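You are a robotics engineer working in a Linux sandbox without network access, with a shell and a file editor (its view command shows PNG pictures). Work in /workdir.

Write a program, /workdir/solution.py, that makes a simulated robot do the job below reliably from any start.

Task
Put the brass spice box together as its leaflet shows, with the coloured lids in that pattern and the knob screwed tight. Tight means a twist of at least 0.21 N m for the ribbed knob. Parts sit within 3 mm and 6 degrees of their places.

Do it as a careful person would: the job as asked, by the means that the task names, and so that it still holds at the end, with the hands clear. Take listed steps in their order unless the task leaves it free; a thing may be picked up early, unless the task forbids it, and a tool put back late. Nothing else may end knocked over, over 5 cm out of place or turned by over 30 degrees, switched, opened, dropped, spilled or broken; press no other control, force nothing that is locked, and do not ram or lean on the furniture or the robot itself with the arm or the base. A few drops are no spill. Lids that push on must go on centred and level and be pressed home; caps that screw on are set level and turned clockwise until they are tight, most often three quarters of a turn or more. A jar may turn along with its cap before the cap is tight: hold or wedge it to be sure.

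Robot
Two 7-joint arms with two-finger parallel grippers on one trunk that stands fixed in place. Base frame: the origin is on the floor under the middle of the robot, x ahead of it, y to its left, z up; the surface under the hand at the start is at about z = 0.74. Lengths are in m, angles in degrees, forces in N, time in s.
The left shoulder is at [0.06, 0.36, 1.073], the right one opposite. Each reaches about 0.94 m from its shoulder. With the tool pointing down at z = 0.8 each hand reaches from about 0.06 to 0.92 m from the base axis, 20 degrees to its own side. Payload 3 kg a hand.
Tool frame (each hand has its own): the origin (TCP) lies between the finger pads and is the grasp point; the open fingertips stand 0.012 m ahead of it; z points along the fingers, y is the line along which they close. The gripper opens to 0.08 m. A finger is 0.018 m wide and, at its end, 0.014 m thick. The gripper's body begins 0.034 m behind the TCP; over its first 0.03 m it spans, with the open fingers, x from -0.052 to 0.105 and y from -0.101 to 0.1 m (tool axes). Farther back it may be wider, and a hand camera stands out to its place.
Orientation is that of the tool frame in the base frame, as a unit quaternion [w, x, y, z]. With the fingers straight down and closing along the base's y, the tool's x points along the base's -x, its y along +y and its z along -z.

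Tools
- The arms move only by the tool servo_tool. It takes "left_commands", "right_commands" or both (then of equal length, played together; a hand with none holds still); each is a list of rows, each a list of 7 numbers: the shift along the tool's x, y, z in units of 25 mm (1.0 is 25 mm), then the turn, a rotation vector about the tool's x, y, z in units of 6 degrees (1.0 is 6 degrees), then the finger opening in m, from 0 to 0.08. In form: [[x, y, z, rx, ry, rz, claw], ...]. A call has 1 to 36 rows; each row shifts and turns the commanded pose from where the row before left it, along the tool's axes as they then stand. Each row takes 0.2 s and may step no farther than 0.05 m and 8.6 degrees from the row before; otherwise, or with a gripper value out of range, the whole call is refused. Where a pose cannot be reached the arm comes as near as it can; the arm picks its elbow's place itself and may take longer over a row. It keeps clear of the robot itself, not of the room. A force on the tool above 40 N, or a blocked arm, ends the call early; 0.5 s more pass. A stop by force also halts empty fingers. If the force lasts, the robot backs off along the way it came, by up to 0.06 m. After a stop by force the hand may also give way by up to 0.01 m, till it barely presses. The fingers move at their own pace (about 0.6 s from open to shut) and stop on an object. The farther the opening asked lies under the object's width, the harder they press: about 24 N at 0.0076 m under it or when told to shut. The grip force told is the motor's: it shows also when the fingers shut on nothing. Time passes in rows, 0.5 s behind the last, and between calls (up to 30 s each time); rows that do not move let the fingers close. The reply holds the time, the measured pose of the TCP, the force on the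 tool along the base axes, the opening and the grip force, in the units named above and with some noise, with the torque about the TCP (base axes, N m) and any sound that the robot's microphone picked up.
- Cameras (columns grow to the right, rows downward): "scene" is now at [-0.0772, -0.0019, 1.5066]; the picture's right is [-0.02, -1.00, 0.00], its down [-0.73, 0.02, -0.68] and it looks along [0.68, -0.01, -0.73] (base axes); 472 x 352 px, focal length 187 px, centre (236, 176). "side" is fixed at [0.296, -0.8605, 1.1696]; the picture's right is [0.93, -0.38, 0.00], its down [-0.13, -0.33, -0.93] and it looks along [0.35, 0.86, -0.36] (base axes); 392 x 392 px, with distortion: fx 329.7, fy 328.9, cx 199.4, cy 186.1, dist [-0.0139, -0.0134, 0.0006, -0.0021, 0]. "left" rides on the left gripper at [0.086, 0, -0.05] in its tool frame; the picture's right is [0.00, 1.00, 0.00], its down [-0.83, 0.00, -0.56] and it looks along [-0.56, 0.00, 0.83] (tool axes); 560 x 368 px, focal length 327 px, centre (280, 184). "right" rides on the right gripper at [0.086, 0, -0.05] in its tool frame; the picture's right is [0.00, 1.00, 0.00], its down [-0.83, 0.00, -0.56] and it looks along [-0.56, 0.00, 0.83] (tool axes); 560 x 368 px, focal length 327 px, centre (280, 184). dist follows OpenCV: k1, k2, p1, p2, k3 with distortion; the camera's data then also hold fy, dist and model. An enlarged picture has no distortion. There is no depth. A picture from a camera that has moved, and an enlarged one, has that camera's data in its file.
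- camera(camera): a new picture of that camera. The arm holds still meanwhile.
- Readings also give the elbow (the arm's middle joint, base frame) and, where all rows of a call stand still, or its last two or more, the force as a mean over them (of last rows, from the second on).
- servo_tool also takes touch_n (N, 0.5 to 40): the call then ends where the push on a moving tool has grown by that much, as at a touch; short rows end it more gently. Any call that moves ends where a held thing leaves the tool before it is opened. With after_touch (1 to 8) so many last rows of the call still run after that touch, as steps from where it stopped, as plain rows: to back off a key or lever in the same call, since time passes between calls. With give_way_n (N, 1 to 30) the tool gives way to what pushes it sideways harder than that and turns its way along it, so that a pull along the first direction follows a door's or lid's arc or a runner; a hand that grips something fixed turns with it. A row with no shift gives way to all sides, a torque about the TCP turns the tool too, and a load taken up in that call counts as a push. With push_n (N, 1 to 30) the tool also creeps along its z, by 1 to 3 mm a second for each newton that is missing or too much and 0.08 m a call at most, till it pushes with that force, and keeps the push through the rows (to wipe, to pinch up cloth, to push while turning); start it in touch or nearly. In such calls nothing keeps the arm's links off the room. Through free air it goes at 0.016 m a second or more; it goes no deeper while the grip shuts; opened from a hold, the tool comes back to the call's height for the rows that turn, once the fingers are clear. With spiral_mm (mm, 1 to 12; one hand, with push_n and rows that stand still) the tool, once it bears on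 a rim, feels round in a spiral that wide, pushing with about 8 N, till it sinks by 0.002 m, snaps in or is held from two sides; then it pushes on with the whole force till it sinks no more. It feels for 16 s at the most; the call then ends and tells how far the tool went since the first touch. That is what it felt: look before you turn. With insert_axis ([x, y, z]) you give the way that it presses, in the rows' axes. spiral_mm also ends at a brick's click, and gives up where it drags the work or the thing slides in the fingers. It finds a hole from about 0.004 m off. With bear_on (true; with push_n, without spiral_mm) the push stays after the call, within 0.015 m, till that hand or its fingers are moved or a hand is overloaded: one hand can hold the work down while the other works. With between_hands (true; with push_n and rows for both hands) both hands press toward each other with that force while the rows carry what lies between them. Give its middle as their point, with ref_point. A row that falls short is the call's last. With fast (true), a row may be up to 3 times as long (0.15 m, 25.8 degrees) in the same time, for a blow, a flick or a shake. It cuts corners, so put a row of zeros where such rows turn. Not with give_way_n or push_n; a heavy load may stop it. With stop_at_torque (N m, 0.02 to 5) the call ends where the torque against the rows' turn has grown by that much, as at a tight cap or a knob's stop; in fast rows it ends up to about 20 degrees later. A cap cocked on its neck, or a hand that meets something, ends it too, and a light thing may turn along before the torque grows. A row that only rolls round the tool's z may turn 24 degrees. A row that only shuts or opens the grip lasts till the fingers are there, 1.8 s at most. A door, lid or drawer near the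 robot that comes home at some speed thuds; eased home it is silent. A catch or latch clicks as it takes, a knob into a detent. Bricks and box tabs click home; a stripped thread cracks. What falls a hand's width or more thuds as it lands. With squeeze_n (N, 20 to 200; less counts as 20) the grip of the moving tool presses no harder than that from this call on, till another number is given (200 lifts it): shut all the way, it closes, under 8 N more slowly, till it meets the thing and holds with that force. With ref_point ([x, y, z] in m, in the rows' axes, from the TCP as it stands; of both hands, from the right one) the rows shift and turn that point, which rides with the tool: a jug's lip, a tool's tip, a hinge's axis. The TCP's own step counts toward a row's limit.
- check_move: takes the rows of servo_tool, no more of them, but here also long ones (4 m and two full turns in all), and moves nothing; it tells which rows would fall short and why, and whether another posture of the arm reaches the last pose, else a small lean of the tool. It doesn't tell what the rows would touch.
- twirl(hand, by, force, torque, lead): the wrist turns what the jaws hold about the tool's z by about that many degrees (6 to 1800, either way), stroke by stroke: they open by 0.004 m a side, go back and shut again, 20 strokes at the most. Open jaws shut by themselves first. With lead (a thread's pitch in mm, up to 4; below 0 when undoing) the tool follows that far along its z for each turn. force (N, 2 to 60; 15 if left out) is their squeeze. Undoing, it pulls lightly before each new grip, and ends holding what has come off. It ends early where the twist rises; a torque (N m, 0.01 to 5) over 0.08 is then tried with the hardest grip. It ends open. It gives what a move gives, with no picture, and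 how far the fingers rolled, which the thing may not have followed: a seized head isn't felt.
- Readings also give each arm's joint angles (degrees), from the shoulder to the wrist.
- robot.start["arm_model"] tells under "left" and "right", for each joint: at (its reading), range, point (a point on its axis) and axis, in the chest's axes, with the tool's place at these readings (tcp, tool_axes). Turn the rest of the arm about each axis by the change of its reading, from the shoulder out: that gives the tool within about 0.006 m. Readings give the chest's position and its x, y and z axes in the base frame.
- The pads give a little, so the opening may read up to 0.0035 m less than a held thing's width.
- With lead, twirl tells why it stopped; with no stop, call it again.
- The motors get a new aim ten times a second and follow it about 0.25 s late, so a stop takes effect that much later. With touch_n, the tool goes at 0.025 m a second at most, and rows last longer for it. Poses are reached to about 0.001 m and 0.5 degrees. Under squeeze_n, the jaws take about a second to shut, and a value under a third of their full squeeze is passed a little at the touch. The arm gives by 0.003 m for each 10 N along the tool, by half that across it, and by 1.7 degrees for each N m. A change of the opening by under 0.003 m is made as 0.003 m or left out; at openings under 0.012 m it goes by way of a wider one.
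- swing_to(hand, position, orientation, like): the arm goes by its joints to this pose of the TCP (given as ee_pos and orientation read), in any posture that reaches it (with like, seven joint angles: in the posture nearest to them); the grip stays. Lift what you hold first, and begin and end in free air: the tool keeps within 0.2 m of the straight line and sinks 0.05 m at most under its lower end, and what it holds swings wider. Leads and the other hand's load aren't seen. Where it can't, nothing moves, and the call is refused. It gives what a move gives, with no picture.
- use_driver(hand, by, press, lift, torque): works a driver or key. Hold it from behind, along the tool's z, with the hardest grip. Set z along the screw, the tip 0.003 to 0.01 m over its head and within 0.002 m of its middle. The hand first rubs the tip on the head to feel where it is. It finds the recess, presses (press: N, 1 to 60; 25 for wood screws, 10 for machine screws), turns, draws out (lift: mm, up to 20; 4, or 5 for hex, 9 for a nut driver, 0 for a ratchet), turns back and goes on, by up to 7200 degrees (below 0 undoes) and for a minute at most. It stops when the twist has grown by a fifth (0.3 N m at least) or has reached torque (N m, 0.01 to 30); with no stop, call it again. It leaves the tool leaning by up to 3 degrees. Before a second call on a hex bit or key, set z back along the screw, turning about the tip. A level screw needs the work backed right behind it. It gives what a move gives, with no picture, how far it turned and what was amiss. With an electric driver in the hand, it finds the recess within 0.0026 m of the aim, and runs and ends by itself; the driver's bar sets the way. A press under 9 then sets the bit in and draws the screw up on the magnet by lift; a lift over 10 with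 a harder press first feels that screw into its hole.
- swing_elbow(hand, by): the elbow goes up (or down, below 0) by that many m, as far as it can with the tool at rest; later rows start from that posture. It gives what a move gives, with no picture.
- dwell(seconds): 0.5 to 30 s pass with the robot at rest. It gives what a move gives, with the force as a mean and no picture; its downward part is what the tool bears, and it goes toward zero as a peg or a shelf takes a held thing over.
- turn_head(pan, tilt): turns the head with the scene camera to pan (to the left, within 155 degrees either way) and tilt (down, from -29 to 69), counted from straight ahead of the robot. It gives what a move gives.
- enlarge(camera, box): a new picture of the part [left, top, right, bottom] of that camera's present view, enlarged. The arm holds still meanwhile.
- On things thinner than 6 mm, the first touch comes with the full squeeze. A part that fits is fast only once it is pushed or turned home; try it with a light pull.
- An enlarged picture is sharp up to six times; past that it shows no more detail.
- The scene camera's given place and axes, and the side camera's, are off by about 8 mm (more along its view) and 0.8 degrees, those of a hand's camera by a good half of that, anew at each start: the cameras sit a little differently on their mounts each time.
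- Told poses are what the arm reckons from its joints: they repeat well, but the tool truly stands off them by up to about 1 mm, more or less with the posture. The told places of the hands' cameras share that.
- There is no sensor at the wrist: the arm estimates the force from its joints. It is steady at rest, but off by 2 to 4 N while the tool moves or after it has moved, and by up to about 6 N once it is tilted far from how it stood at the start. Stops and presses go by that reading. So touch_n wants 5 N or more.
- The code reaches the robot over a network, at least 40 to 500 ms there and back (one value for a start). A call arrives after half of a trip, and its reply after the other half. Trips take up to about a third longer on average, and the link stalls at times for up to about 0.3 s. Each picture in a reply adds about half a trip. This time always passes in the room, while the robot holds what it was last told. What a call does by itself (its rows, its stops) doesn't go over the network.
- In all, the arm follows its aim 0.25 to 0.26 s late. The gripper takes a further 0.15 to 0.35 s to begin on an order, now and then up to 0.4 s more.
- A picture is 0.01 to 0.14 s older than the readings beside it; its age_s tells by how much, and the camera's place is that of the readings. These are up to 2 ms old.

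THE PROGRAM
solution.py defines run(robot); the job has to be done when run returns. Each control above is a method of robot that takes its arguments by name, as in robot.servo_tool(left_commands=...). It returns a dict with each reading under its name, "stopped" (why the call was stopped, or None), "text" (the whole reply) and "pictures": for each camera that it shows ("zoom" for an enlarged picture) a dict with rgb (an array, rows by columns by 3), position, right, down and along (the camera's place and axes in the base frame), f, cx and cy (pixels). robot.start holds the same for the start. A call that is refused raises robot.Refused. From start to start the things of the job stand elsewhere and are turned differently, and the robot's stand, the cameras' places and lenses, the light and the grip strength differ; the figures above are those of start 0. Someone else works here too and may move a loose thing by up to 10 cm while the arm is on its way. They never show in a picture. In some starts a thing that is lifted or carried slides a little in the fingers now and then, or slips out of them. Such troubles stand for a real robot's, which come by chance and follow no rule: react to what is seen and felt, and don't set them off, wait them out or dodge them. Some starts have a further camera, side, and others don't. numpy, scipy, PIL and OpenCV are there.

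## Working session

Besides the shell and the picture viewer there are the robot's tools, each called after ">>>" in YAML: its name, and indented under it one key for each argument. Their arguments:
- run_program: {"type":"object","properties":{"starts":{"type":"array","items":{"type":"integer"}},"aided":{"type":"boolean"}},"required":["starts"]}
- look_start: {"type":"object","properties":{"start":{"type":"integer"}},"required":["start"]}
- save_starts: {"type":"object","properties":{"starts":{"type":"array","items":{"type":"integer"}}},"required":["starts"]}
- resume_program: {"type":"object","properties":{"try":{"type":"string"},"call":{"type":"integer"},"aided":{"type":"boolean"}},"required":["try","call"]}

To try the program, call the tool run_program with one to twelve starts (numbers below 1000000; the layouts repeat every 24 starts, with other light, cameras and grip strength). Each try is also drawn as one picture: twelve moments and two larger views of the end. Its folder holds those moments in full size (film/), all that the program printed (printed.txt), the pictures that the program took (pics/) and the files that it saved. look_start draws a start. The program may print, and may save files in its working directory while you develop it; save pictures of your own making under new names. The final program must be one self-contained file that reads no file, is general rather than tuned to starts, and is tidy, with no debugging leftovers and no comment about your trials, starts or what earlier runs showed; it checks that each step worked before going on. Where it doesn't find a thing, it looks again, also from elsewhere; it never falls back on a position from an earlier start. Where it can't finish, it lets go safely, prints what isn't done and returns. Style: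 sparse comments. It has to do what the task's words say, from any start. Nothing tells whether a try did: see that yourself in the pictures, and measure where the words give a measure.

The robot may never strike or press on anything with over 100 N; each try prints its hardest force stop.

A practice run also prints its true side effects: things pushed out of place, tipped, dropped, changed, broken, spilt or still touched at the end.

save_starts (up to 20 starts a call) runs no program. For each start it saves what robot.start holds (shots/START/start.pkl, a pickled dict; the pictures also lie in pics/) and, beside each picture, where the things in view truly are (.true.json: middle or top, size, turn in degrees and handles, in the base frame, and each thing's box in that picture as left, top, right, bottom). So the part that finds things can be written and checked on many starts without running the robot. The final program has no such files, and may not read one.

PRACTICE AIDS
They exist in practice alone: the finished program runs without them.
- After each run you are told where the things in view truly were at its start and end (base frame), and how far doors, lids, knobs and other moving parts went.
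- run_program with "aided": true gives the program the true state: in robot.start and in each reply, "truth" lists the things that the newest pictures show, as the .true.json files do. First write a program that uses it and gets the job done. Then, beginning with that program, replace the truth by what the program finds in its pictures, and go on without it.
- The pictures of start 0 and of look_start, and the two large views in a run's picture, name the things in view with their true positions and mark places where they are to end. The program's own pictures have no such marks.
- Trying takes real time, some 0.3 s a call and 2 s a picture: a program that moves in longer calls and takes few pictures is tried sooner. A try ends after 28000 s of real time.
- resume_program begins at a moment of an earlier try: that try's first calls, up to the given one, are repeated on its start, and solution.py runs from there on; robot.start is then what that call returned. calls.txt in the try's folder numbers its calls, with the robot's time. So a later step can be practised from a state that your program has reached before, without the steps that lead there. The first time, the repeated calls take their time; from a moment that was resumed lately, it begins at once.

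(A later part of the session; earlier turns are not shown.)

```bash
cd /workdir && cat dev/src/70_job.py
```

```text
SURVEY_VIEWS = (((0.64, 0.2, 1.1), -5), ((0.45, 0.2, 1.08), -25), ((0.62, 0.45, 1.1), -5))
SURVEY_SHIFTS = ((0, 0), (-0.05, -0.09), (0.01, 0.07), (-0.09, 0.03))
CALIBRATION_VIEWS = ((90, 0.92, 0.04, -0.07), (0, 0.86, 0, 0), (-90, 0.92, 0.04, 0.07), (-180, 0.86, 0, 0))
THREAD_PITCH, THREAD_LENGTH = 0.00125, 0.009
TIGHT_TWIST, STOP_TWIST = 0.21, 0.42
LAST_STROKES = (80, 45, 55)
MISHAP_LIMIT, PICK_LIMIT = 25, 70


def stroke(arm, knob, start, angle, pace, **options):
    """Turns the knob and goes back open. Returns why the hand stopped, and the twist that letting go released."""
    arm.close_on(knob, squeeze_n=30)
    stopped = arm.twist(angle, pace, THREAD_PITCH * angle / 360, **options)
    loaded = arm.torque
    arm.set_claw(wide_opening(knob))
    twist = loaded - arm.torque
    arm.twist(arm.pose[3] - start[3], 23)
    arm.settle(start)
    return stopped, twist


class Job:
    def __init__(self, robot):
        readings = dict(robot.start)
        self.arms = [Arm(robot, side, readings) for side in ("right", "left")]
        self.bench = Bench()
        self.planner = Planner(self.bench, self.arms)
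        self.surveys = self.picks = 0
        self.calibrated = False
        self.twist = self.goal = None
        self.shunned = []

    def other(self, arm):
        return self.arms[arm is self.arms[0]]

    def nearest(self, xy):
        return sorted(self.arms, key=lambda arm: gap(arm.shoulder, xy))

    def mishaps_at(self, goal):
        return sum(np.linalg.norm((goal - other) / POSE_UNITS) < 35 for other in self.shunned)

    def travel(self, arm, goals, before=lambda goal: (goal,)):
        """Heads for the first goal in reach. Of the poses that lead up to it, the hand stops at the first."""
        for goal in sorted(itertools.islice(goals, 40 if self.shunned else 8), key=self.mishaps_at)[:8]:
            first, *rest = before(goal)
            for via in itertools.islice(self.planner.routes(arm, first), 5):
                if arm.can_pass([*via, *rest]):
                    self.goal = goal
                    arm.go(*via)
                    return goal
        return None

    def visit(self, arm, goals, before=lambda goal: (goal,)):
        goal = self.travel(arm, goals, before)
        if goal is None:
            raise Mishap(f"the {arm.side} hand finds no clear way")
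        return goal

    def park(self, arm):
        if arm.miss(arm.parking) > 0.02 and self.travel(arm, [arm.parking]) is None:
            self.visit(arm, [raised(arm.pose, arm.parking[2] - arm.pose[2])])
            arm.swing_home()

    def survey(self):
        shift = SURVEY_SHIFTS[self.surveys % len(SURVEY_SHIFTS)]
        self.surveys += 1
        views = {}
        for arm in self.arms:
            self.park(self.other(arm))
            arm.set_claw(0.0)
            views[arm] = []
            for (x, y, z), lean in SURVEY_VIEWS:
                self.visit(arm, [pose((x + shift[0], arm.sign * (y + shift[1]), z), 0, (lean, 0))])
                views[arm].append(arm.look())
        pictures = [picture for arm in self.arms for picture in views[arm]]
        if self.calibrated:
            self.bench.follow_tin(pictures)
        else:
            self.bench.boards = [board for arm in self.arms for board in find_boards(views[arm])]
            self.bench.find_tin(pictures)
            for arm in reversed(self.arms):
                self.calibrate(arm, views[arm])
            self.bench.read_leaflet(pictures)
            self.calibrated = True
        self.bench.take_stock(pictures)

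    def calibrate(self, arm, survey):
        """Looks at the tin from four sides, to learn its pose and how the hand's camera is mounted."""
        self.park(self.other(arm))
        tin, pictures = self.bench.tin, []
        for turn, z, back, side in CALIBRATION_VIEWS:
            yaw = arm.bearing(tin.pose) + arm.sign * turn
            reach = tin.xy - back * unit(yaw) + side * arm.sign * unit(yaw + 90) - arm.shoulder[:2]
            x, y = arm.shoulder[:2] + reach * min(1, 0.68 / np.linalg.norm(reach))
            self.visit(arm, [pose((min(x, 0.64), y, z), yaw + arm.sign * ease) for ease in (0, -0.15 * turn)])
            pictures.append(arm.look())
        mount, tin = calibrate([*pictures, survey[1]], tin)
        if tin.score < 0.45:
            raise Mishap("the views of the tin do not agree")
        arm.mount = mount
        self.bench.tin = tin.moved(pose(tin.pose[:3], -90 + wrap(tin.pose[3] + 90, 60)))
        for picture in survey:
            picture.set_mount(mount)

    def recognise(self, picture, part, span):
        others = self.bench.things(part)
        seen = locate(picture, part, others, span)
        colours = likeness(picture, part.kind, part.colour, seen.pose[None, :3])[0]
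        alright = seen.score > 0.45 and colours > (0.25 if part.kind == "cover" else 0.45)
        if not alright or is_reversed([picture], seen, others, 0.01):
            self.bench.mistaken.append(part)
            raise Mishap(f"the {part} is not where it was seen")
        return seen

    def pick(self, plan):
        arm = plan.arm
        self.park(self.other(arm))
        arm.set_claw(wide_opening(plan.part, plan.across))
        grasp = self.travel(arm, plan.grasps, approach)
        if grasp is not None:
            self.take(arm, plan.part, grasp)
        return grasp is not None

    def take(self, arm, part, grasp):
        """From above the part, closes in on it, grips it and lifts it."""
        near = part.shape.height - part.shape.grip_height + 0.008
        for span in (0.01, 0.003):
            shift = (self.recognise(arm.look(), part, span).pose - part.pose)[:3]
            grasp, part.pose = shifted(grasp, shift), shifted(part.pose, shift)
            arm.settle(backed(grasp, near))
        if arm.feel(grasp) > 0.003:
            raise Mishap(f"the fingers met something beside the {part}")
        arm.close_on(part)
        picture = arm.look()
        self.bench.loose = [other for other in self.bench.loose if other is not part]
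        closing = tool_axes(picture.tool)[:2, 1]
        centred = part.at(part.xy + closing * ((picture.tool[:2] - part.xy) @ closing))
        seen = locate(picture, centred, (), 0.003)
        arm.grip = Grip(seen if seen.score > 0.5 else centred, picture.tool)
        arm.grip.remember(picture)
        arm.go(raised(arm.pose, LIFT), step=0.02)

    def set_down(self, arm, receivers):
        """Stands the held part on a free spot, or else puts it back."""
        grip, bench = arm.grip, self.bench
        spots = self.planner.free_spots(arm, grip, arm.pose, receivers)
        tool = self.travel(arm, spots, lambda p: (raised(p, LIFT), p, backed(p, HOVER)))
        if tool is None:
            self.let_go(arm, self.visit(arm, [arm.gripped_at], lambda p: (raised(p, LIFT),)))
            raise Mishap(f"there is no room to put the {grip.part} down")
        foot = grip.part_at(tool).pose[:3]
        grip.follow(arm.look())
        self.let_go(arm, grip.tool_for(foot, tool[3]))
        bench.loose.append(grip.part.moved(pose(foot)))
        bench.mistaken = [other for other in bench.mistaken if gap(other.xy, foot) > 0.03]

    def let_go(self, arm, tool):
        if arm.feel(raised(tool, -0.002)) > 0.014:
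            raise Mishap(f"something is in the way of the {arm.grip.part}")
        arm.set_claw(min(arm.gripped_from, wide_opening(arm.grip.part)))
        arm.go(backed(tool, HOVER), step=0.02)

    def aim(self, picture, step, held):
        """Where the held part's foot has to go, measured on what it is to rest on."""
        bench = self.bench
        tin = locate(picture, bench.tin, [*bench.loose, held], 0.005)
        if tin.score < 0.3:
            raise Mishap("the tin is not where it was seen")
        bench.place_tin(tin)
        place = tin.holding(step)
        if step.kind in ("cup", "cover"):
            return place.pose[:3]
        kind = "cup" if step.kind == "lid" else "cover"
        below = next(inner for inner in tin.contents if inner.kind == kind and gap(inner.xy, step.xy) < 0.01)
        others, seen = [*bench.things(below), held], tin.holding(below)
        if kind == "cover":
            seen = replace(locate(picture, seen, others, 0.003), kind="stud")
        seen = refine(picture, refine(picture, slide(picture, seen, others, 0.002), others), others)
        if seen.score < 0.3:
            bench.strike_off([below] * (kind == "cup"))
            raise Mishap(f"the {below} is not where it was put")
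        return seen.pose[:3] + [0, 0, step.pose[2] - below.pose[2] + THREAD_LENGTH * (step.kind == "knob")]

    def insert(self, arm, step):
        """Lowers the held part into its place, and returns the tool's pose there."""
        grip = arm.grip
        tool = self.visit(arm, self.planner.fittings(arm, step, grip), lambda p: (raised(p, LIFT), p))
        for attempt in range(4):
            picture = arm.look()
            grip.follow(picture)
            tool = grip.tool_for(self.aim(picture, step, grip.part_at(picture.tool)), tool[3])
            arm.settle(raised(tool, 0.021))
            arm.feel(raised(tool, -0.003))
            home = tool[2] + (0.0006 if step.kind == "knob" else 0.002) + 0.0005 * attempt
            if attempt and arm.pose[2] > home:
                arm.press_down(6, 3, spiral_mm=3)
            if arm.pose[2] < home:
                return tool
            arm.go(raised(tool, LIFT), step=0.02)
        raise Mishap(f"the {step} does not go into its place")

    def fit(self, arm, step):
        for _ in range(3):
            tool = self.insert(arm, step)
            place = step.moved(pose(arm.grip.part_at(tool).pose[:3]))
            if step.kind == "knob":
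                start = arm.pose
                for _ in range(3):
                    stroke(arm, step, start, STROKE, 23, stop_at_torque=STOP_TWIST)
                place.pose[2] -= 1.5 * THREAD_PITCH
            arm.set_claw(wide_opening(step) if step.kind == "knob" else release_opening(step))
            arm.go(raised(arm.pose, HOVER), step=0.02)
            if self.sits(arm.look(), place):
                self.bench.tin.contents += (step,)
                return
            self.take(arm, place, tool)
        raise Mishap(f"the {step} does not stay in its place")

    def sits(self, picture, place, but=None):
        others = self.bench.things(but)
        seen = locate(picture, place, others, 0.005)
        if seen.score < 0.35 or gap(seen.xy, place.xy) > 0.003 or seen.pose[2] > place.pose[2] + 0.003:
            return False
        if place.kind == "lid":
            free = refine(picture, refine(picture, seen, others, FREE), others, FREE)
            if seen.score < 0.55 or free.lean > 6:
                return False
        return place.colour == "brass" or likeness(picture, place.kind, place.colour, seen.pose[None, :3])[0] > 0.45

    def inspect_lids(self):
        """Makes sure that all lids still sit on their cups before they are covered."""
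        bench = self.bench
        pictures = self.look_around(self.nearest(bench.tin.xy)[0], bench.tin.on_axis(0.04), 0.17)
        tins = [locate(picture, bench.tin, (), 0.005) for picture in pictures]
        views = [(picture, tin) for picture, tin in zip(pictures, tins) if tin.score > 0.3]
        if not views:
            raise Mishap("the tin is not where it was seen")
        lids = [step for step in bench.tin.contents if step.kind == "lid"]
        astray = [lid for lid in lids if not any(self.sits(picture, tin.holding(lid), lid) for picture, tin in views)]
        bench.strike_off(astray)
        if astray:
            raise Mishap(f"the {astray[0]} has come off its cup")

    def hold_cover(self, arm):
        """Lays the shut fingers on the cover's rim from the arm's own side, and keeps pressing."""
        def pressing(angle):
            tip = [*(self.bench.tin.xy + 0.086 * unit(angle)), TABLE + TIN_SHOULDER + GLASS_TOP + 0.009]
            return backed(pose(tip, angle, -78 * unit(angle)), FINGERTIP)

        arm.set_claw(0.0)
        poses = [pressing(arm.sign * angle) for angle in (90, 110, 70, 130)]
        poses = ranked(poses, self.bench.room(HAND_BODY, poses), 0.01, [0.01 * abs(abs(p[3]) - 90) for p in poses])
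        press = self.visit(arm, poses, lambda p: (raised(backed(p, 0.08), 0.04), raised(p, 0.012)))
        arm.go(raised(press, 0.012), step=0.02)
        if not 0.008 < arm.feel(raised(press, -0.015), 8) < 0.022:
            raise Mishap("the hand did not find the cover's rim")
        arm.press_down(12, 8, bear_on=True)

    def screw_home(self, arm, start):
        """Turns the knob till it is tight, and returns the twist that it bore."""
        knob = self.bench.steps[-1]
        for count in range(22):
            stopped, twist = stroke(arm, knob, start, STROKE, 23 if count < 7 else 9, stop_at_torque=STOP_TWIST)
            if stopped or twist > TIGHT_TWIST:
                # The hand springs back from a stop and loosens the knob, so the last strokes go without one.
                twist = max(stroke(arm, knob, start, angle, 4)[1] for angle in LAST_STROKES)
                if twist > 1.25 * TIGHT_TWIST:
                    return twist
        raise Mishap("the knob does not get tight")

    def tighten(self):
        bench, knob = self.bench, self.bench.steps[-1]
        place = bench.tin.holding(knob).pose
        arm = min(self.arms, key=lambda arm: (arm.slack(place) < 0.02, arm.miss(bench.tin.pose)))
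        self.park(self.other(arm))
        arm.set_claw(wide_opening(knob))
        grip = Grip(knob, raised(grasp_pose(knob, 0), 0.002))
        start = self.visit(arm, self.planner.fittings(arm, knob, grip), lambda p: (raised(p, HOVER), p))
        self.hold_cover(self.other(arm))
        start = grip.tool_for(self.knob_place(arm.look()).pose[:3], start[3])
        arm.settle(raised(start, 0.025))
        if arm.feel(start) > 0.003:
            raise Mishap("the fingers met something beside the knob")
        twist = self.screw_home(arm, start)
        arm.go(raised(start, HOVER), step=0.02)
        picture = arm.look()
        if not self.sits(picture, self.knob_place(picture), knob):
            raise Mishap("the knob does not sit on its washer")
        self.twist = twist

    def knob_place(self, picture):
        """Where the knob belongs when it is screwed home, measured on the cover."""
        bench = self.bench
        cover, _, knob = bench.steps[-3:]
        bench.place_tin(locate(picture, bench.tin, (), 0.005))
        seen = locate(picture, bench.tin.holding(cover), bench.things(cover), 0.002)
        if seen.score < 0.3:
            raise Mishap("the cover is not where it was put")
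        return knob.moved(raised(seen.pose, knob.pose[2] - cover.pose[2]))

    def look_around(self, arm, spot, distance):
        """Pictures of a spot from three sides."""
        self.park(self.other(arm))
        arm.set_claw(0.0)
        pictures, outward, tilts = [], arm.bearing(spot), np.array([0, 15, 30, 45])
        for turn in (60, -45, -150):
            poses = [pose(spot, outward + arm.sign * turn, tilt * unit(outward)) for tilt in tilts]
            poses = [shifted(p, tool_axes(p) @ [distance / 2 - 0.055, 0, -distance]) for p in poses]
            rooms = self.bench.room(arm.points(), poses) * [arm.reaches(p) for p in poses]
            if self.travel(arm, ranked(poses, rooms, 0.01, 0.1 * tilts)) is not None:
                pictures.append(arm.look())
        return pictures

    def retrieve(self, missing):
        """Searches for a part that was not seen standing, and tells whether it had to be moved."""
        bench = self.bench
        for spots in bench.hiding_places(missing):
            centre = spots.mean(0) + [0, 0, 0.012]
            arms = self.nearest(centre)
            distance = 0.3 if missing.kind == "cover" else 0.085 + np.ptp(spots[:, 0]) / 2
            pictures = self.look_around(arms[0], centre, distance)
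            part = find_fallen(pictures, missing, spots, bench.known()) if pictures else missing
            if part.score > 0.5 + min(3 * bench.off_ground(part.middle), 0.15):
                part = part.moved(raised(part.pose, max(spots[:, 2].min() - part.lowest, 0)))
                if bench.claim(part):
                    return False
                if self.stand_up(part, arms):
                    return True
        bench.reconsider()
        return False

    def stand_up(self, part, arms):
        for (width, centre, endwise), margin, arm in itertools.product(holds_on(part), (0.015, 0.006), arms):
            grasps = self.planner.rightings(arm, part, centre, endwise, width + margin)
            if grasps:
                self.park(self.other(arm))
                arm.set_claw(width + margin)
                grasp = self.travel(arm, grasps, approach)
                if grasp is not None:
                    self.take_fallen(arm, replace(part, odd_width=width), grasp)
                    self.set_down(arm, self.arms)
                    return True
        return False

    def take_fallen(self, arm, part, grasp):
        """Lifts a fallen part. Its grip is reckoned as if the part stood once the hand has turned it."""
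        seen = locate(arm.look(), part, self.bench.known(), 0.005)
        if seen.score < 0.3:
            raise Mishap(f"the fallen {part} has moved")
        grasp = shifted(grasp, (seen.pose - part.pose)[:3])
        arm.settle(backed(grasp, 0.035))
        if arm.feel(grasp) > 0.004:
            raise Mishap(f"the fingers met something beside the fallen {part}")
        arm.close_on(part)
        part, tool = righted(seen, arm.pose)
        lowest = min(part.lowest, tool[2] - drop(np.hypot(*tool[4:])), underside(tool) - 0.007)
        arm.grip = Grip(part.moved(pose([*part.middle[:2], lowest])), tool)
        arm.go(raised(arm.pose, LIFT), step=0.02)

    def advance(self):
        step = self.bench.todo[0]
        self.picks += 1
        if step.kind == "cover":
            self.inspect_lids()
        for plan in self.planner.plans(step):
            if plan.grasps and self.pick(plan):
                return self.set_down(plan.arm, plan.receivers) if plan.receivers else self.fit(plan.arm, step)
        raise Mishap(f"no {step} can be taken")

    def withdraw(self):
        """Puts down what is held and takes both hands up and away."""
        for arm in self.arms:
            if arm.miss(arm.parking) < 0.02:
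                continue
            if arm.grip:
                arm.move(raised(arm.pose, 0.02), step=0.02)
                self.set_down(arm, self.arms)
            elif arm.claw == 0 and arm.read("opening") > 0.002:
                arm.set_claw(min(arm.read("opening") + 0.008, 0.08))
            if arm.pose[2] < TABLE + 0.2:
                arm.move(raised(arm.pose, 0.04), step=0.02)
            self.park(arm)

    def work(self):
        for _ in range(MISHAP_LIMIT):
            try:
                self.withdraw()
                self.survey()
                if any(self.retrieve(part) for part in self.bench.missing):
                    continue
                while self.bench.todo and self.picks < PICK_LIMIT:
                    self.advance()
                if not self.bench.todo:
                    self.tighten()
                return
            except Mishap as mishap:
                print(f"Looking again, as {mishap}.")
                self.shunned += [self.goal] * (self.goal is not None)

    def finish(self):
        for _ in range(2):
            with suppress(Mishap):
                self.withdraw()
        for arm in self.arms:
            if arm.grip:
                with suppress(Mishap):
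                    arm.feel(raised(arm.pose, TABLE - arm.grip.part_at(arm.pose).pose[2]))
                    arm.set_claw(release_opening(arm.grip.part))
                    arm.go(raised(arm.pose, HOVER), step=0.02)
        if self.twist:
            print(f"The spice box is put together, and its knob is tightened with {self.twist:.2f} N m.")
        else:
            left = ", ".join(map(str, self.bench.todo)) if self.calibrated else "all parts"
            print(f"Not done: {'fitting ' + left + '; ' if left else ''}tightening the knob.")


def run(robot):
    job = Job(robot)
    try:
        job.work()
    finally:
        job.finish()
```

```bash
cd /workdir && cat dev/src/60_bench.py dev/src/65_plan.py dev/src/35_fallen.py
```

```text
FOOT_HEIGHTS = {"cup": TIN_FLOOR, "lid": 0.032, "cover": TIN_SHOULDER, "washer": TIN_SHOULDER + BOSS_TOP,
                "knob": TIN_SHOULDER + BOSS_TOP + 0.006}


def steps_for(pattern):
    """The parts in the leaflet's order, each at its place in the tin's frame."""
    order = [("cup", "brass", seat) for seat in SEATS]
    order += [("lid", colour, seat) for colour, seat in zip(["white", *pattern], SEATS)]
    order += [("cover", "brass", SEATS[0]), ("washer", "orange", SEATS[0]), ("knob", "brass", SEATS[0])]
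    return [Part(kind, colour, pose([*seat, FOOT_HEIGHTS[kind]])) for kind, colour, seat in order]


def alike(part, other):
    return (part.kind, part.colour) == (other.kind, other.colour)


def is_shadow(thing, part):
    """Whether a thing is just a post that stands for this part."""
    return thing.kind == "post" and gap(thing.xy, part.middle) < part.shape.radius + 0.025


class Bench:
    """What is known of the things on the table."""

    def __init__(self):
        self.tin = self.steps = self.ground = None
        self.boards, self.loose, self.clutter, self.foreign, self.mistaken = [], [], [], [], []
        self.overview, self.wary = [], False

    @property
    def todo(self):
        return [step for step in self.steps if step not in self.tin.contents]

    @property
    def missing(self):
        """One of each sort of part that is neither fitted nor seen to stand on the table."""
        lacking = Counter(map(str, self.todo)) - Counter(map(str, self.loose))
        return list({str(step): step for step in self.todo if str(step) in lacking}.values())

    def things(self, but=None):
        if self.tin is None:
            return []
        fitted = [self.tin.holding(step) for step in self.tin.contents if step is not but]
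        return [part for part in (self.tin, *fitted, *self.loose, *self.clutter) if part is not but]

    def room(self, points, poses, but=None):
        return clearance(points, poses, self.things(but), self.boards)

    def read_leaflet(self, pictures):
        self.boards = find_boards(pictures)
        pattern = read_pattern(pictures, self.boards)
        if pattern is None:
            raise Mishap("the leaflet cannot be read")
        self.steps = steps_for(pattern)

    def find_tin(self, pictures):
        found = candidates(pictures, "tin", "brass", *WORKSPACE)
        if not found:
            raise Mishap("the tin is not in view")
        self.tin = found[0]

    def place_tin(self, seen):
        self.tin = seen.moved([*seen.xy, TABLE, *seen.pose[3:]])

    def follow_tin(self, pictures):
        """Makes sure of the tin's pose, and finds it again if it was moved."""
        def best_view(tin):
            return max(pictures, key=lambda p: p.shows(hull_of(tin, 0)).mean() - np.linalg.norm(p.eye - tin.pose[:3]))

        fits = [locate(best_view(self.tin), self.tin, (), 0.004)]
        if fits[0].score < 0.45:
            top = self.tin.outermost()
            found = candidates(pictures, top.kind, "brass", top.xy - 0.15, top.xy + 0.15, top.pose[2])
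            for tin in [self.tin] + [self.tin.at(spot.xy) for spot in found[:3]]:
                fits.append(locate(best_view(tin), turn_tin(best_view(tin), tin), (), 0.003))
        best = best_of(fits)
        if best.score < 0.3:
            raise Mishap("the tin is not in view")
        self.place_tin(best)

    def strikes(self, part):
        return sum(alike(part, other) and gap(part.xy, other.xy) < 0.012 for other in self.mistaken)

    def is_foreign(self, part):
        """Whether something that is not of this kit stood here from the beginning."""
        return self.wary and any(gap(part.xy, post.xy) < 0.012 for post in self.foreign)

    def take_stock(self, pictures):
        """Finds the parts that still lie on the table."""
        def blank(corners):
            for picture in pictures:
                picture.blank(corners)

        for corners in [board.corners(0.002) for board in self.boards] + [hull_of(self.tin, 0.002)]:
            blank(corners)
        wanted = Counter((step.kind, step.colour) for step in self.todo)
        self.loose = []
        for group in ([key for key in wanted if key[0] == "cover"], [key for key in wanted if key[0] != "cover"]):
            found = [part for key in group for part in candidates(pictures, *key, *WORKSPACE)]
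            for part in found:
                part.score -= 0.4 * self.is_foreign(part) + 0.5 * self.strikes(part)
            for part in sorted(found, key=lambda part: -part.score):
                taken = any(gap(part.xy, other.xy) < 0.7 * (part.shape.radius + other.shape.radius)
                            for other in self.loose)
                if wanted[part.kind, part.colour] and part.score > 0.5 and not taken:
                    wanted[part.kind, part.colour] -= 1
                    self.loose.append(part)
            for part in self.loose:
                blank(hull_of(part, 0.004))
        self.overview, self.clutter = pictures, find_clutter(pictures)
        if not self.wary and not self.missing:
            self.foreign, self.wary = self.clutter, True
        if self.ground is None:
            feet = np.vstack([hull_of(part, -0.01)[:, :2] for part in (self.tin, *self.loose)])
            self.ground = cv2.convexHull(feet.astype(np.float32))

    def off_ground(self, xy, radius=0.0):
        """How far a disc sticks out of the stretch of table on which the kit was laid out."""
        return max(0.0, radius - cv2.pointPolygonTest(self.ground, (float(xy[0]), float(xy[1])), True))

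    def reconsider(self):
        """Gives the things that were ruled out another chance."""
        self.wary, self.mistaken = False, self.mistaken if self.wary else []

    def strike_off(self, steps):
        self.tin.contents = tuple(step for step in self.tin.contents if step not in steps)

    def known(self):
        return [replace(part, contents=()) for part in self.things() if part.kind != "post"]

    def hiding_places(self, part):
        """Sets of spots on which a fallen part may lie: on the table, in the tin, or on the cover's glass."""
        def on_table(patches):
            radius = max(0.025, 1.2 * part.shape.radius)
            return (spots_around(patch, radius, [TABLE, TABLE + 0.005]) for patch in patches)

        patches = list(itertools.islice(find_patches(self.overview, self.foreign), 6))
        yield from on_table(patch for patch in patches if self.off_ground(patch) < 0.06)
        if self.tin.outermost().kind == "rim":
            levels = {"cup": (0.004, 0.04), "cover": (0, 0.056)}.get(part.kind, (0.01, 0.046))
            yield spots_around(self.tin.xy, 0.09, TABLE + np.arange(*levels, 0.003))
        for cover in self.things():
            if cover.kind == "cover":
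                yield spots_around(cover.xy, 0.09, cover.pose[2] + GLASS_TOP + np.array([0, 0.004, 0.008]))
        yield from on_table(patch for patch in patches if self.off_ground(patch) >= 0.06)

    def claim(self, part):
        """Takes note of a part that stands on the table after all, or that fell right into its place."""
        if part.lean < 5 and part.pose[2] < TABLE + 0.003 and self.strikes(part) < 2:
            self.loose.append(part.moved(pose([*part.xy, TABLE])))
            self.clutter = [post for post in self.clutter if not is_shadow(post, part)]
            return True
        for step in self.todo:
            in_place = np.abs(part.pose - self.tin.holding(step).pose)[:3].max() < 0.0025 and part.lean < 5
            if in_place and alike(part, step) and step.kind == self.todo[0].kind:
                self.tin.contents += (step,)
                return True
        return False


HOVER, LIFT, STROKE = 0.06, 0.046, 180
TILTS = (0, 8, 16, 24, -8, -16, -24, -32, -40, -46, -52, -55, -58, -61)
MOST_FORWARD, MOST_BACKWARD = 28, -50


def wide_opening(part, across=0.0):
    return part.grip_width + 0.015 + 2 * abs(across)


def release_opening(part):
    return part.grip_width + (0.004 if part.kind == "cup" else 0.009)


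def drop(tilt):
    """How far the fingers reach below the TCP."""
    return unit(abs(tilt)) @ (FINGERTIP, 0.009)


def grasp_pose(part, yaw, tilt=0, aside=0.0, across=0.0):
    """The fingers close along a level line; a tilted hand takes the part with the low corner of its pads."""
    p = pose((0, 0, 0), yaw, tilt * unit(yaw))
    axes = tool_axes(p)
    contact = axes @ [aside + 0.006 * np.clip(-4 * axes[2, 0], -1, 1), across, FINGERTIP]
    return shifted(p, part.pose[:3] + [-contact[0], -contact[1], part.shape.grip_height + drop(tilt)])


def approach(grasp):
    return backed(grasp, HOVER), grasp, raised(grasp, LIFT)


def holds_on(part):
    """Ways to hold a fallen part: the width, the point between the pads, and whether they close along its axis."""
    shape = part.shape
    if part.kind in ("lid", "cover") and part.lean < 50:
        yield shape.grip_width, part.on_axis(shape.grip_height + 0.004) + [0, 0, 0.008], False
    if part.kind != "cover":
        yield 2 * shape.radius, part.on_axis(shape.waist), False
        yield shape.height, part.middle, True
    if part.kind == "lid" and 60 < part.lean < 120:
        yield 0.009, part.on_axis(0.0045) + [0, 0, shape.radius], True


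def righted(part, grasp):
    """The part and the tool after the hand has tilted as far as it can to turn the part upright."""
    yaw = grasp[3]
    tilt = np.clip(grasp[4:] @ unit(yaw) - part.leaning(yaw), MOST_BACKWARD, MOST_FORWARD)
    tool = pose(grasp[:3], yaw, tilt * unit(yaw))
    return Grip(part, grasp).part_at(tool), tool


def ranked(poses, rooms, ample, costs):
    """The poses that touch nothing, those with more room and less cost first."""
    merits = np.minimum(rooms, ample) * 1000 - costs
    return [poses[index] for index in np.argsort(-merits) if rooms[index] > 0.001]


@dataclass
class Plan:
    arm: Arm
    part: Part
    grasps: list
    receivers: tuple = ()
    across: float = 0.0


class Planner:
    def __init__(self, bench, arms):
        self.bench, self.arms = bench, arms

    def room(self, arm, points, poses, things):
        """For each pose, how far the hand's points and the forearm stay from the things and the table.

        The forearm hangs lower when the hand leans toward the arm's own side.
        """
        dips = [0.14 * max(tool_axes(p)[:2, 2] @ unit(arm.bearing(p) + 90 * arm.sign), 0) for p in poses]
        wrists = np.array([raised(arm.wrist(p), -dip) for p, dip in zip(poses, dips)]).reshape(-1, 6)
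        return np.min([clearance(points, poses, things, self.bench.boards), wrists[:, 2] - 0.05 - TABLE,
                       clearance(FOREARM, wrists, things, ())], 0)

    def way_in(self, arm, opening, poses, things):
        hand = hand_points(opening)
        above = [clearance(hand, [backed(p, back) for p in poses], things, self.bench.boards)
                 for back in (0.025, HOVER)]
        return np.min([self.room(arm, hand, poses, things), *above], 0)

    def grasps(self, arm, part, tilts=(0,), aside=0.0, across=0.0, things=None):
        """A tilted hand reaches farther, and the arm's model errs on the safe side for it."""
        poses = [grasp_pose(part, yaw, tilt, aside, across)
                 for tilt in tilts for yaw in arm.yaws(part.pose, 7.5 - abs(tilt) / 12)]
        poses = [p for p in poses if arm.reaches(p, 0.01 - 0.0003 * np.hypot(*p[4:]))]
        things = self.bench.things(part) if things is None else things
        blind = clearance(SIGHT_LINE, poses, things, ()) < 0.003
        costs = [0.12 * np.hypot(*p[4:]) + 0.01 * abs(arm.roll(p) + 30) + 300 * max(0.012 - arm.slack(p), 0)
                 for p in poses]
        return ranked(poses, self.way_in(arm, wide_opening(part, across), poses, things), 0.01, 6 * blind + costs)

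    def rightings(self, arm, part, centre, endwise, opening):
        """Grasps on a fallen part; those that can turn it nearest to upright come first."""
        poses, costs = [], []
        for yaw in arm.yaws(part.pose, 6):
            askew = abs(np.degrees(np.arcsin(abs(turn_of(part.pose)[:2, 2] @ unit(yaw + 90)))) - 90 * endwise)
            for tilt, rise in itertools.product((MOST_FORWARD, 14, 0, -16, -32, -42, MOST_BACKWARD), (0, 0.004, 0.008)):
                z = max(centre[2] + rise, part.lowest + drop(tilt) + 0.002)
                grasp = pose([*centre[:2], z], yaw, tilt * unit(yaw))
                if askew < 14 and arm.reaches(grasp):
                    poses.append(grasp)
                    costs.append(0.15 * righted(part, grasp)[0].lean + 0.03 * abs(tilt) + 0.2 * askew + 400 * rise
                                 + 0.01 * abs(arm.roll(grasp) + 45))
        things = [thing for thing in self.bench.things() if not is_shadow(thing, part)]
        return ranked(poses, self.way_in(arm, opening, poses, things), 0.007, costs)

    def fittings(self, arm, step, grip):
        """Poses of the tool that set a held part in its place."""
        foot = self.bench.tin.holding(step).pose[:3]
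        poses = [grip.tool_for(foot, yaw) for yaw in arm.yaws(foot, 5)]
        poses = [p for p in poses if arm.reaches(p) and (step.kind != "knob" or arm.reaches(turned(p, -STROKE)))]
        rooms = self.bench.room(hand_points(release_opening(step)), poses)
        midway = -STROKE / 2 if step.kind == "knob" else 0
        return ranked(poses, rooms, 0.005, [0.004 * abs(arm.roll(turned(p, midway)) + 45) for p in poses])

    def best_aside(self, arm, step):
        """How far off the middle of the pads to hold a part, so that the fingers fit beside its place; or None."""
        best, most = None, 0.0
        for aside in (0.0, 0.004, -0.004) if step.kind == "cup" else (0.0,):
            poses = self.fittings(arm, step, Grip(step, grasp_pose(step, 0, 0, aside)))[:1]
            room = min(self.bench.room(hand_points(release_opening(step)), poses).max(initial=0), 0.004)
            if room > most + 0.0005:
                best, most = aside, room
        return best

    def plans(self, step):
        """Ways to go on: fit a part directly, or else bring one nearer, or else clear what is in its way.

        A part at the edge of reach is taken off the middle, so that one finger draws it in as the jaws close.
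        """
        parts = [part for part in self.bench.loose if alike(part, step)]
        asides = {arm: aside for arm in self.arms if (aside := self.best_aside(arm, step)) is not None}
        if not parts or not asides:
            raise Mishap(f"no {step} is in reach of its place" if parts else f"no {step} is to be seen")
        pairs = sorted(itertools.product(self.arms, parts), key=lambda pair: gap(pair[0].shoulder, pair[1].xy))
        for arm, part in pairs:
            if arm in asides:
                yield Plan(arm, part, self.grasps(arm, part, aside=asides[arm]))
        spare = (0.08 - wide_opening(step)) / 2
        for across, (arm, part) in itertools.product(spare * np.array([0, 0.5, -0.5, 1, -1]), pairs):
            yield Plan(arm, part, self.grasps(arm, part, TILTS, across=across), tuple(asides), across)
        for arm, part in pairs:
            fixed = [thing for thing in self.bench.things(part) if thing not in self.bench.loose]
            for grasp in self.grasps(arm, part, TILTS, things=fixed)[:1]:
                for other in self.bench.loose:
                    if other is not part and self.way_in(arm, wide_opening(part), [grasp], [other]) < 0.004:
                        yield Plan(arm, other, self.grasps(arm, other, TILTS), tuple(self.arms))

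    def free_spots(self, arm, grip, tool, receivers):
        """Poses of the tool that set a held part down, well apart from other things and near enough for a receiver."""
        start = grip.part_at(tool).xy
        feet = box_corners(np.arange(0.36, 0.72, 0.02), np.arange(-0.4, 0.41, 0.02), [TABLE])
        radius, things = grip.part.shape.radius, self.bench.things()
        footprint = disc(radius + 0.025, 0)
        for foot in sorted(feet, key=lambda foot: gap(foot, start) + 6 * self.bench.off_ground(foot, radius)):
            wanted = gap(foot, grip.part.xy) > 0.07 and any(gap(foot, other.shoulder) < 0.75 for other in receivers)
            if wanted and self.bench.room(footprint, [pose(foot + [0, 0, 0.004])]) > 0.002:
                poses = [grip.tool_for(foot, tool[3] + turn) for turn in sorted(range(-180, 181, 20), key=abs)]
                poses = [p for p in poses if arm.reaches(p)]
                rooms = self.way_in(arm, wide_opening(grip.part), poses, things)
                poses = list(itertools.compress(poses, rooms > 0.005))
                yield from poses[:1]
                yield from [p for p in poses if arm.wrist(p)[2] > arm.wrist(poses[0])[2] + 0.06][:1]

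    def routes(self, arm, goal):
        """Clear ways from the hand's pose to the goal, the low and direct ones first."""
        start, points, things = arm.pose, arm.points(), self.bench.things()
        needed = min(0.01, *(self.room(arm, points, [start, goal], things) - 0.002))
        rises = (0, 0.015, 0.03, 0.05, 0.08, 0.14)
        plumbs = (0, 0.01) if np.abs([start[4:], goal[4:]]).max() > 30 else (0,)
        for pull, rise, plumb in sorted(itertools.product((0, 0.08, 0.18), rises, plumbs), key=sum):
            level = min(start[2], goal[2]) + rise
            ends = [raised(p, max(level - p[2], 0)) for p in (start, goal)]
            inner = [shifted(p, -unit(arm.bearing(p)) * np.clip(gap(p, arm.shoulder) - 0.55, 0, pull)) for p in ends]
            if plumb:
                inner = [pose(p[:3], p[3]) for p in inner]
                if not all(map(arm.reaches, inner)):
                    continue
            via = [start, ends[0], *inner, ends[1], goal]
            via = [p for before, p in zip(via, via[1:]) if not np.allclose(before, p)] or [goal]
            if self.room(arm, points, path_through([start, *via], 0.012, 6), things).min() > needed:
                yield via


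def edge_maps(picture, known):
    """For each of eight directions, how clear an edge lies nearby that no known part accounts for."""
    unexplained = picture.clear.copy()
    for part in known:
        points, tangents = visible_outline(picture, part, [other for other in known if other is not part])
        strokes = np.stack([points - 0.003 * tangents, points + 0.003 * tangents], 1)
        for ends in picture.project(placed(strokes, part.pose)):
            cv2.line(unexplained, *ends.astype(int).tolist(), 0.3, 3)
    down, right = np.gradient(picture.rgb, axis=(0, 1))
    strengths = np.array([np.linalg.norm(x * right + y * down, axis=2) for x, y in unit(np.arange(8) * 22.5)])
    strengths = np.maximum(strengths - np.roll(strengths, 4, 0), 0)
    strengths = (unexplained * strengths / (strengths + 10)).astype(np.float32)
    return np.array([cv2.GaussianBlur(cv2.dilate(strength, np.ones((3, 3))), (0, 0), 1.5) for strength in strengths])


def edge_merit(picture, maps, part, shifts):
    points, tangents = visible_outline(picture, part, ())
    stride = max(2, len(points) // 60)
    pixels, normals = image_normals(picture, points[::stride], tangents[::stride], part.pose)
    moves = np.round(picture.project(part.middle + shifts) - picture.project(part.middle)).astype(int)
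    _, height, width = maps.shape
    directions = np.round(heading(normals.T) / 22.5).astype(int) % 8
    starts = directions * height * width + pixels.astype(int) @ [1, width]
    return maps.take(starts[:, None] + moves @ [1, width], mode="clip").sum(0) / (len(starts) + 10)


def leans_up_to(most, step):
    for lean in range(0, most + 1, step):
        count = int(360 / step * np.sin(np.radians(lean))) + 1
        yield from lean * unit(np.arange(count) * 360 / count)


def around_middle(part, middle, lean):
    return part.moved(backed(pose(middle, 0, lean), -part.shape.height / 2))


def rocked(part, step):
    """The part as it is, and leaning by a step to each of six sides."""
    turns = [turn_of(part.pose) @ turn_of(pose((0, 0, 0), 0, step * side)) for side in unit(np.arange(6) * 60)]
    return [part] + [around_middle(part, part.middle, pose_from(part.middle, turn, 0)[4:]) for turn in turns]


def flipped(part):
    return around_middle(part, part.middle, (part.lean - 180) * unit(heading(part.pose[4:])))


def engraving(pictures, cup, others):
    """How strongly the pictures show fine dark lines on the band next to a cup's mouth."""
    lines = []
    for picture in pictures:
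        points, _ = visible_outline(picture, replace(cup, kind="band"), others)
        dark = cv2.morphologyEx(np.log(picture.rgb.sum(2) + 30), cv2.MORPH_BLACKHAT, np.ones((5, 5)))
        lines.extend(picture.sample(dark, picture.project(placed(points, cup.pose))))
    return sum(lines) / (len(lines) + 10)


def is_reversed(pictures, part, others, margin=0.0):
    if part.kind != "cup":
        return part.kind == "washer" and part.lean > 90
    return engraving(pictures, flipped(part), others) > engraving(pictures, part, others) + margin


def find_fallen(pictures, missing, spots, known):
    """Searches for a part in any attitude, with its lowest point level with one of the spots."""
    def best_shift(part, shifts):
        merit = sum(edge_merit(picture, edges, part, shifts) for picture, edges in zip(pictures, maps))
        return replace(part, pose=shifted(part.pose, shifts[merit.argmax()]), score=merit.max())

    def credit(part):
        points = placed(ring(0.9 * shape.radius - 0.002, shape.waist), part.pose)
        colours = (part.colour, "brass") if part.kind == "lid" and part.lean > 60 else (part.colour,)
        coloured = sum(seen_mean(pictures, colour, points)[0].mean() for colour in colours) > 0.35
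        apart = all(np.linalg.norm(part.middle - other.middle) > 0.012 for other in known if other.shape.radius < 0.05)
        return part.score * (coloured and apart)

    shape, maps, trials = missing.shape, [edge_maps(picture, known) for picture in pictures], []
    step, most = {"cover": (5, 25), "washer": (18, 90)}.get(missing.kind, (18, 180))
    cells = np.unique((spots - spots.min(0)) // 0.037, axis=0, return_inverse=True)[1].ravel()
    for cell, lean in itertools.product(range(cells.max() + 1), leans_up_to(most, step)):
        middles = spots[cells == cell] + [0, 0, shape.depth(shape.height / 2, np.hypot(*lean))]
        trials.append(best_shift(around_middle(missing, middles.mean(0), lean), middles - middles.mean(0)))
    for keep, fineness in ((90, 0.55), (40, 0.35), (24, 0.2)):
        shifts = fineness * box_corners(*[np.linspace(-0.012, 0.012, 7)] * 3)
        trials = [max((best_shift(near, shifts) for near in rocked(part, fineness * step)), key=lambda near: near.score)
                  for part in sorted(trials, key=credit, reverse=True)[:keep]]
    for keep in (12, 6, 3, 1):
        trials = [refine_jointly(pictures, part, known, FREE) for part in trials]
        trials = sorted(trials, key=credit, reverse=True)[:keep]
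    best = replace(trials[0], score=credit(trials[0]))
    return flipped(best) if is_reversed(pictures, best, known) else best


def find_patches(pictures, ignored):
    """The places on the table where a coloured patch stands out the most."""
    spots = box_corners(*(np.arange(low, high, 0.006) for low, high in zip(*WORKSPACE)), [TABLE + 0.008])
    rings = (("any", 0.006, 1.0), ("any", 0.035, -0.6), ("navy", 0.035, -0.6))
    merit = sum(weight * seen_mean(pictures, colour, spots[:, None] + ring(radius, 0, 6))[0].mean(1)
                for colour, radius, weight in rings)
    for thing in ignored:
        merit[np.linalg.norm(spots[:, :2] - thing.xy, axis=1) < 0.02] = 0
    while merit.max() > 0.4:
        near = np.linalg.norm(spots - spots[merit.argmax()], axis=1)
        yield spots[(near < 0.025) & (merit > merit.max() - 0.15)].mean(0)
        merit[near < 0.04] = 0


def spots_around(centre, radius, levels):
    line = np.arange(-radius, radius, 0.0025)
    spots = box_corners(line, line, levels)
    return spots[np.hypot(spots[:, 0], spots[:, 1]) < radius] + [centre[0], centre[1], 0]
```

```bash
cd /workdir && cat dev/kn2.py; ls runs 2>/dev/null | tail -20; ls | head -30
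```

```text
_survey=Job.survey
def survey(self):
    _survey(self); self.bench.steps=self.bench.steps[-3:]
Job.survey=survey
Job.inspect_lids=lambda self:None
_fit=Job.fit
def fit(self,arm,step):
    if step.kind!='knob': return _fit(self,arm,step)
    try: trial(self,arm,step)
    except Mishap as m: L('PRINT',m)
    raise RuntimeError('done')
def trial(self,arm,step):
    grip=arm.grip
    tool=self.visit(arm,self.planner.fittings(arm,step,grip),lambda p:(raised(p,LIFT),p))
    def cz():
        return max([t['centre'][2] for t in _S['truth'] if 'cover' in t['name']]+[0])
    for k,(r,a) in enumerate([(2,180),(2.5,300),(3,135),(0,0),(2,270),(2.5,45),(3,0),(1.5,200),(1,180),(2,90),(3,225),(0,0),(1,270),(3,90),(2,0)]):
        picture=arm.look()
        if cz()>0.8: raise Mishap('cover came along')
        grip.follow(picture)
        tool=grip.tool_for(self.aim(picture,step,grip.part_at(picture.tool)),tool[3])
        t=shifted(tool,r*0.001*unit(a))
        arm.settle(raised(t,0.021)); arm.feel(raised(t,-0.003)); p0=arm.pose; c0=_S['clock']; f0=arm.read('wrist_force')
        rep=arm.call('servo_tool',**{f'{arm.side}_commands':[[0.0]*6+[0.0]]*3},push_n=6,insert_axis=(-tool_axes(arm.pose)[2]).tolist(),spiral_mm=3)
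        p1=arm.pose; c1=_S['clock']
        st=arm.twist(STROKE,23,THREAD_PITCH/2,stop_at_torque=STOP_TWIST); p2=arm.pose; f2=arm.read('wrist_force')
        arm.look()
        arm.move(raised(p2,0.004),step=0.004); arm.look(); z=cz(); f3=arm.read('wrist_force')
        L(f"TEST r{r} a{a} touch {np.round((p0-tool)[:3]*1000,1)} z{p0[2]:.4f} spiral {np.round((p1-p0)[:3]*1000,1)} {c1-c0:.0f}s {str(rep['stopped'])[29:50]} turn {np.round((p2-p1)[:3]*1000,1)} F{f2} {'STOP' if st else ''} -> {'ENGAGED' if z>0.7958 else 'LOOSE'} {z} F{f3}")
        arm.move(p2,step=0.004)
        arm.settle(p2)
        o=self.other(arm); self.hold_cover(o)
        arm.twist(-STROKE-40,23,-0.0012)
        arm.move(raised(arm.pose,0.01),step=0.004,touch_n=7); arm.go(raised(arm.pose,LIFT-0.01),step=0.02)
        o.move(raised(o.pose,0.02),step=0.02)
        arm.go(raised(tool,LIFT))
Job.fit=fit
Job.finish=lambda self:None
034_start128
034_start129
034_start130
034_start131
034_start132
034_start133
034_start134
034_start135
035_start122
035_start123
035_start125
035_start134
036_start122
036_start123
036_start125
036_start134
037_start122
037_start123
037_start125
037_start134
dev
pics
runs
shots
solution.py
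start0
view
```

```bash
cd /workdir && cat dev/off.py; cat dev/log.py; cat dev/endpics.py; cat dev/mg.py
```

```text
"""Offline access to the pictures of a clean run."""
import json,glob,cv2,numpy as np,types,sys
src=''.join(open(f).read() for f in sorted(glob.glob('/workdir/dev/src/*.py')))
S=types.ModuleType('S'); sys.modules['S']=S; exec(src,S.__dict__)
class Run:
    def __init__(s,d):
        s.d='/workdir/runs/'+d
        s.F=[f for f in sorted(glob.glob(s.d+'/pics/*.png'),key=lambda f:int(f.split('/')[-1].split('_')[0])) if '/000_' not in f]
        s.N=[int(f.split('/')[-1].split('_')[0]) for f in s.F]
        s.mount={'left':np.zeros(6),'right':np.zeros(6)}; s.tint={'left':None,'right':None}
        s.geo={}
        for side in ('left','right'):
            j=json.load(open(f'{s.d}/pics/000_{side}.json')); s.geo[side]=j
    def pic(s,n,opening=0.0):
        f=s.F[s.N.index(n)]; side=f.split('_')[-1][:-4]
        j=json.load(open(f[:-4]+'.json')); j['rgb']=cv2.imread(f)[...,::-1]
        r,d,a=(np.array(j[k]) for k in ('right','down','along'))
        loc=np.column_stack([[0,1,0],[-0.83,0,-0.56],[-0.56,0,0.83]]).astype(float); loc/=np.linalg.norm(loc,axis=0)
        g=s.geo[side]; T=np.diag([-1.,1,-1]); 
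        loc=LOC
        R=np.column_stack([r,d,a])@loc.T
        pos=np.array(j['position'])-R@[0.086,0,-0.05]
        tool=S.pose_from(pos,R@S.DOWN,0)
        p=S.Picture(j,tool,opening,s.mount[side],s.tint[side]); s.tint[side]=p.tint; p.side=side
        return p
    def calibrate(s):
        v={'right':[s.pic(n) for n in s.N[:3]],'left':[s.pic(n) for n in s.N[3:6]]}
        b=S.Bench(); b.find_tin(v['right']+v['left']); k=6
        for side in ('left','right'):
            P=[s.pic(n) for n in s.N[k:k+4]]; k+=4; assert all(p.side==side for p in P)
            m,t=S.calibrate([*P,v[side][1]],b.tin); s.mount[side]=m
            b.tin=t.moved(S.pose(t.pose[:3],-90+S.wrap(t.pose[3]+90,60)))
            for p in v[side]: p.set_mount(m)
        P=v['right']+v['left']; b.read_leaflet(P); b.take_stock(P); s.bench=b
        return b
a=np.radians(33.95); LOC=np.column_stack([[0,1,0],[-np.cos(a),0,-np.sin(a)],[-np.sin(a),0,np.cos(a)]])


# ---------------- development logging ----------------
import pickle, time, traceback, builtins
_f=open('log.txt','w'); _rec=[]; _S={'n':0,'truth':{},'clock':0,'mis':0}
def L(*a): _f.write(f"[{_S['n']} {_S['clock']:.0f}s] "+' '.join(map(str,a))+'\n'); _f.flush()
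def print(*a):
    L('PRINT',*a)
def r4(p): return '('+' '.join(f'{v:.4f}' for v in p[:3])+' '+' '.join(f'{v:.1f}' for v in p[3:])+')'
def tr(part):
    key={'cup':'spice cup','lid':part.colour+' cup lid','stud':'cover'}.get(part.kind,part.kind)
    c=[t for t in _S['truth'] if key in t['name'] and (part.kind!='cup' or 'lid' not in t['name'])]
    if not c: return ''
    t=min(c,key=lambda t:gap(t['centre'],part.xy)); e=(part.xy-t['centre'][:2])*1000
    return f"T[err {e[0]:.1f} {e[1]:.1f} dz {(part.pose[2]-t['foot_top_z'][0])*1000:.1f} tilt {t['tilt']}]"
_call=Arm.call
def call(self,name,**kw):
    _S['n']+=1; r=_call(self,name,**kw); _S['clock']=r.get('clock',_S['clock'])
    if name=='camera':
        _S['truth']=r.get('truth') or []
        sh={k:v for k,v in r['pictures'][self.side].items() if k!='rgb'}
        _rec.append(dict(n=_S['n'],side=self.side,shot=sh,tool=self.pose,opening=self.read('opening'),mount=self.mount,tint=self.tint,truth=_S['truth'],fits=[])); _S['pic']=_rec[-1]
    elif name=='check_move':
        if 'fall short' in r['text']: L('  check:',r['text'][:200])
    else:
        o={k:v for k,v in kw.items() if 'commands' not in k and k!='insert_axis'}
        if r['stopped'] or o or _S.get('v'): L('   ',self.side[0],o,r4(self.pose),'F',self.read('wrist_force'),'tz',self.read('wrist_torque')[2],'op',self.read('opening'),'|',str(r['stopped'])[:90])
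    return r
Arm.call=call
def _plain(p): return (p.kind,p.colour,p.pose.copy(),[_plain(c) for c in p.contents])
_locate=locate
def locate(picture,part,others,span,free=None):
    if part.kind=='rim': return _locate(picture,part,others,span)
    s=_locate(picture,part,others,span); _S['pic']['fits'].append((_plain(part),[_plain(o) for o in others if o.kind!='post'],span,free,_plain(s),s.score))
    lk=f"like {likeness(picture,s.kind,s.colour,s.pose[None,:3])[0][0]:.2f}" if s.kind!='stud' else ''
    L('  locate',s,r4(s.pose),'moved',np.round((s.pose-part.pose)[:3]*1000,1),f'score {s.score:.2f}',lk,tr(s)); return s
_fit_held=fit_held
def fit_held(picture,part):
    s=_fit_held(picture,part); _S['pic']['fits'].append((_plain(part),[],0,'held',_plain(s),s.score))
    L('  held',s,'d',np.round((s.pose-part.pose)[:3]@tool_axes(picture.tool)*1000,1),np.round((s.pose-part.pose)[4:],1),f'score {s.score:.2f}',tr(s)); return s
def wrap_(cls,name,before=None,after=None):
    f=getattr(cls,name)
    def g(self,*a,**k):
        if before: L(before(self,*a))
        r=f(self,*a,**k)
        if after: L(after(self,r,*a))
        return r
    setattr(cls,name,g)
wrap_(Job,'pick',lambda s,p:f"PICK {p.arm.side} {p.part} {r4(p.part.pose)} n{len(p.grasps)} {r4(p.grasps[0])} room {s.bench.room(hand_points(wide_opening(p.part,p.across)),p.grasps[:1],p.part)[0]*1000:.0f} {'stage %.3f'%p.across if p.receivers else ''}")
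wrap_(Job,'set_down',lambda s,a,r:'SETDOWN')
wrap_(Job,'insert',None,lambda s,r,a,st:f"IN {st} {r4(r)} off {np.round((a.pose-r)[:3]*1000,1)} room {s.bench.room(hand_points(release_opening(st)),[r])[0]*1000:.1f}")
wrap_(Job,'calibrate',None,lambda s,r,a,v:f"CAL {a.side} {np.round(a.mount[:3]*1000,1)} {np.round(np.degrees(a.mount[3:]),2)} {r4(s.bench.tin.pose)} {s.bench.tin.score:.2f} {tr(s.bench.tin)}")
wrap_(Job,'survey',None,lambda s,r:f"SURVEY posts {len(s.bench.clutter)} boards {[(b.right.round(2).tolist(),b.left.round(2).tolist()) for b in s.bench.boards]} "+'; '.join(f"{p} {p.xy.round(3)} {p.score:.2f}" for p in s.bench.loose)+f" MISSING {Counter(map(str,s.bench.todo))-Counter(map(str,s.bench.loose))}")
_ff=find_fallen
def find_fallen(pictures,missing,spots,known):
    t=time.process_time(); q=_ff(pictures,missing,spots,known)
    T=min(_S['truth'] or [dict(centre=q.middle,name='',tilt=0)],key=lambda t:np.linalg.norm(q.middle-t['centre']))
    _S['pic']['fallen']=(_plain(missing),len(pictures),spots.mean(0),np.ptp(spots,axis=0),[_plain(k) for k in known],_plain(q),q.score)
    L(f"FALLEN {missing} n{len(pictures)} at {spots.mean(0).round(3)} -> {r4(q.pose)} lean {q.lean:.0f} score {q.score:.2f} cpu {time.process_time()-t:.0f} T[{T['name']} {T['tilt']} {np.round((q.middle-T['centre'])*1000)}]"); return q
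wrap_(Job,'take_fallen',lambda s,a,p,g:f"RIGHT {a.side} w{p.grip_width} {r4(g)} resid {righted(p,g)[0].lean:.0f}")
wrap_(Job,'retrieve',None,lambda s,r,m:f"RETRIEVED {m} {r}")
_stroke=stroke
def stroke(arm,knob,start,angle,pace,**o):
    _S['v']=1
    try: r=_stroke(arm,knob,start,angle,pace,**o)
    finally: _S['v']=0
    L(f"STROKE {angle} {'!' if r[0] else ''} {r[1]:.2f}"); return r
MISHAP_LIMIT=10
def run(robot):
    job=Job(robot); t0=time.process_time()
    for f in (job.work,job.finish):
        try: f()
        except Exception: L(traceback.format_exc())
    L('END todo',[str(s) for s in job.bench.todo] if job.bench.steps and job.bench.tin else None,'tight',job.twist,'cpu',round(time.process_time()-t0))
    pickle.dump(_rec,open('rec.pkl','wb'))
import sys,glob,cv2,numpy as np
from util import grid
ims=[]
for d in sorted(glob.glob(f'/workdir/runs/{sys.argv[1]}_start*'),key=lambda d:int(d.split('start')[-1])):
    F=sorted(glob.glob(d+'/pics/*.png'),key=lambda f:int(f.split('/')[-1].split('_')[0]))
    im=cv2.imread(F[-1])[::-1,::-1]; im=np.ascontiguousarray(im[40:330,100:460])
    cv2.putText(im,d.split('start')[-1],(5,20),0,0.7,(0,255,255),2); ims.append(im)
cv2.imwrite('/workdir/view/a.png',grid(ims,4))
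import sys,cv2,glob
from util import grid
d=sys.argv[1]; cols=int(sys.argv[2]); sc=float(sys.argv[3])
ims=[]
for n in sys.argv[4:]:
    f=glob.glob(f'/workdir/runs/{d}/pics/{n}_*.png')[0]
    im=cv2.resize(cv2.imread(f),None,fx=sc,fy=sc,interpolation=cv2.INTER_AREA)
    cv2.putText(im,n,(5,20),0,0.6,(0,255,255),2); ims.append(im)
cv2.imwrite('/workdir/view/a.png',grid(ims,cols))
```

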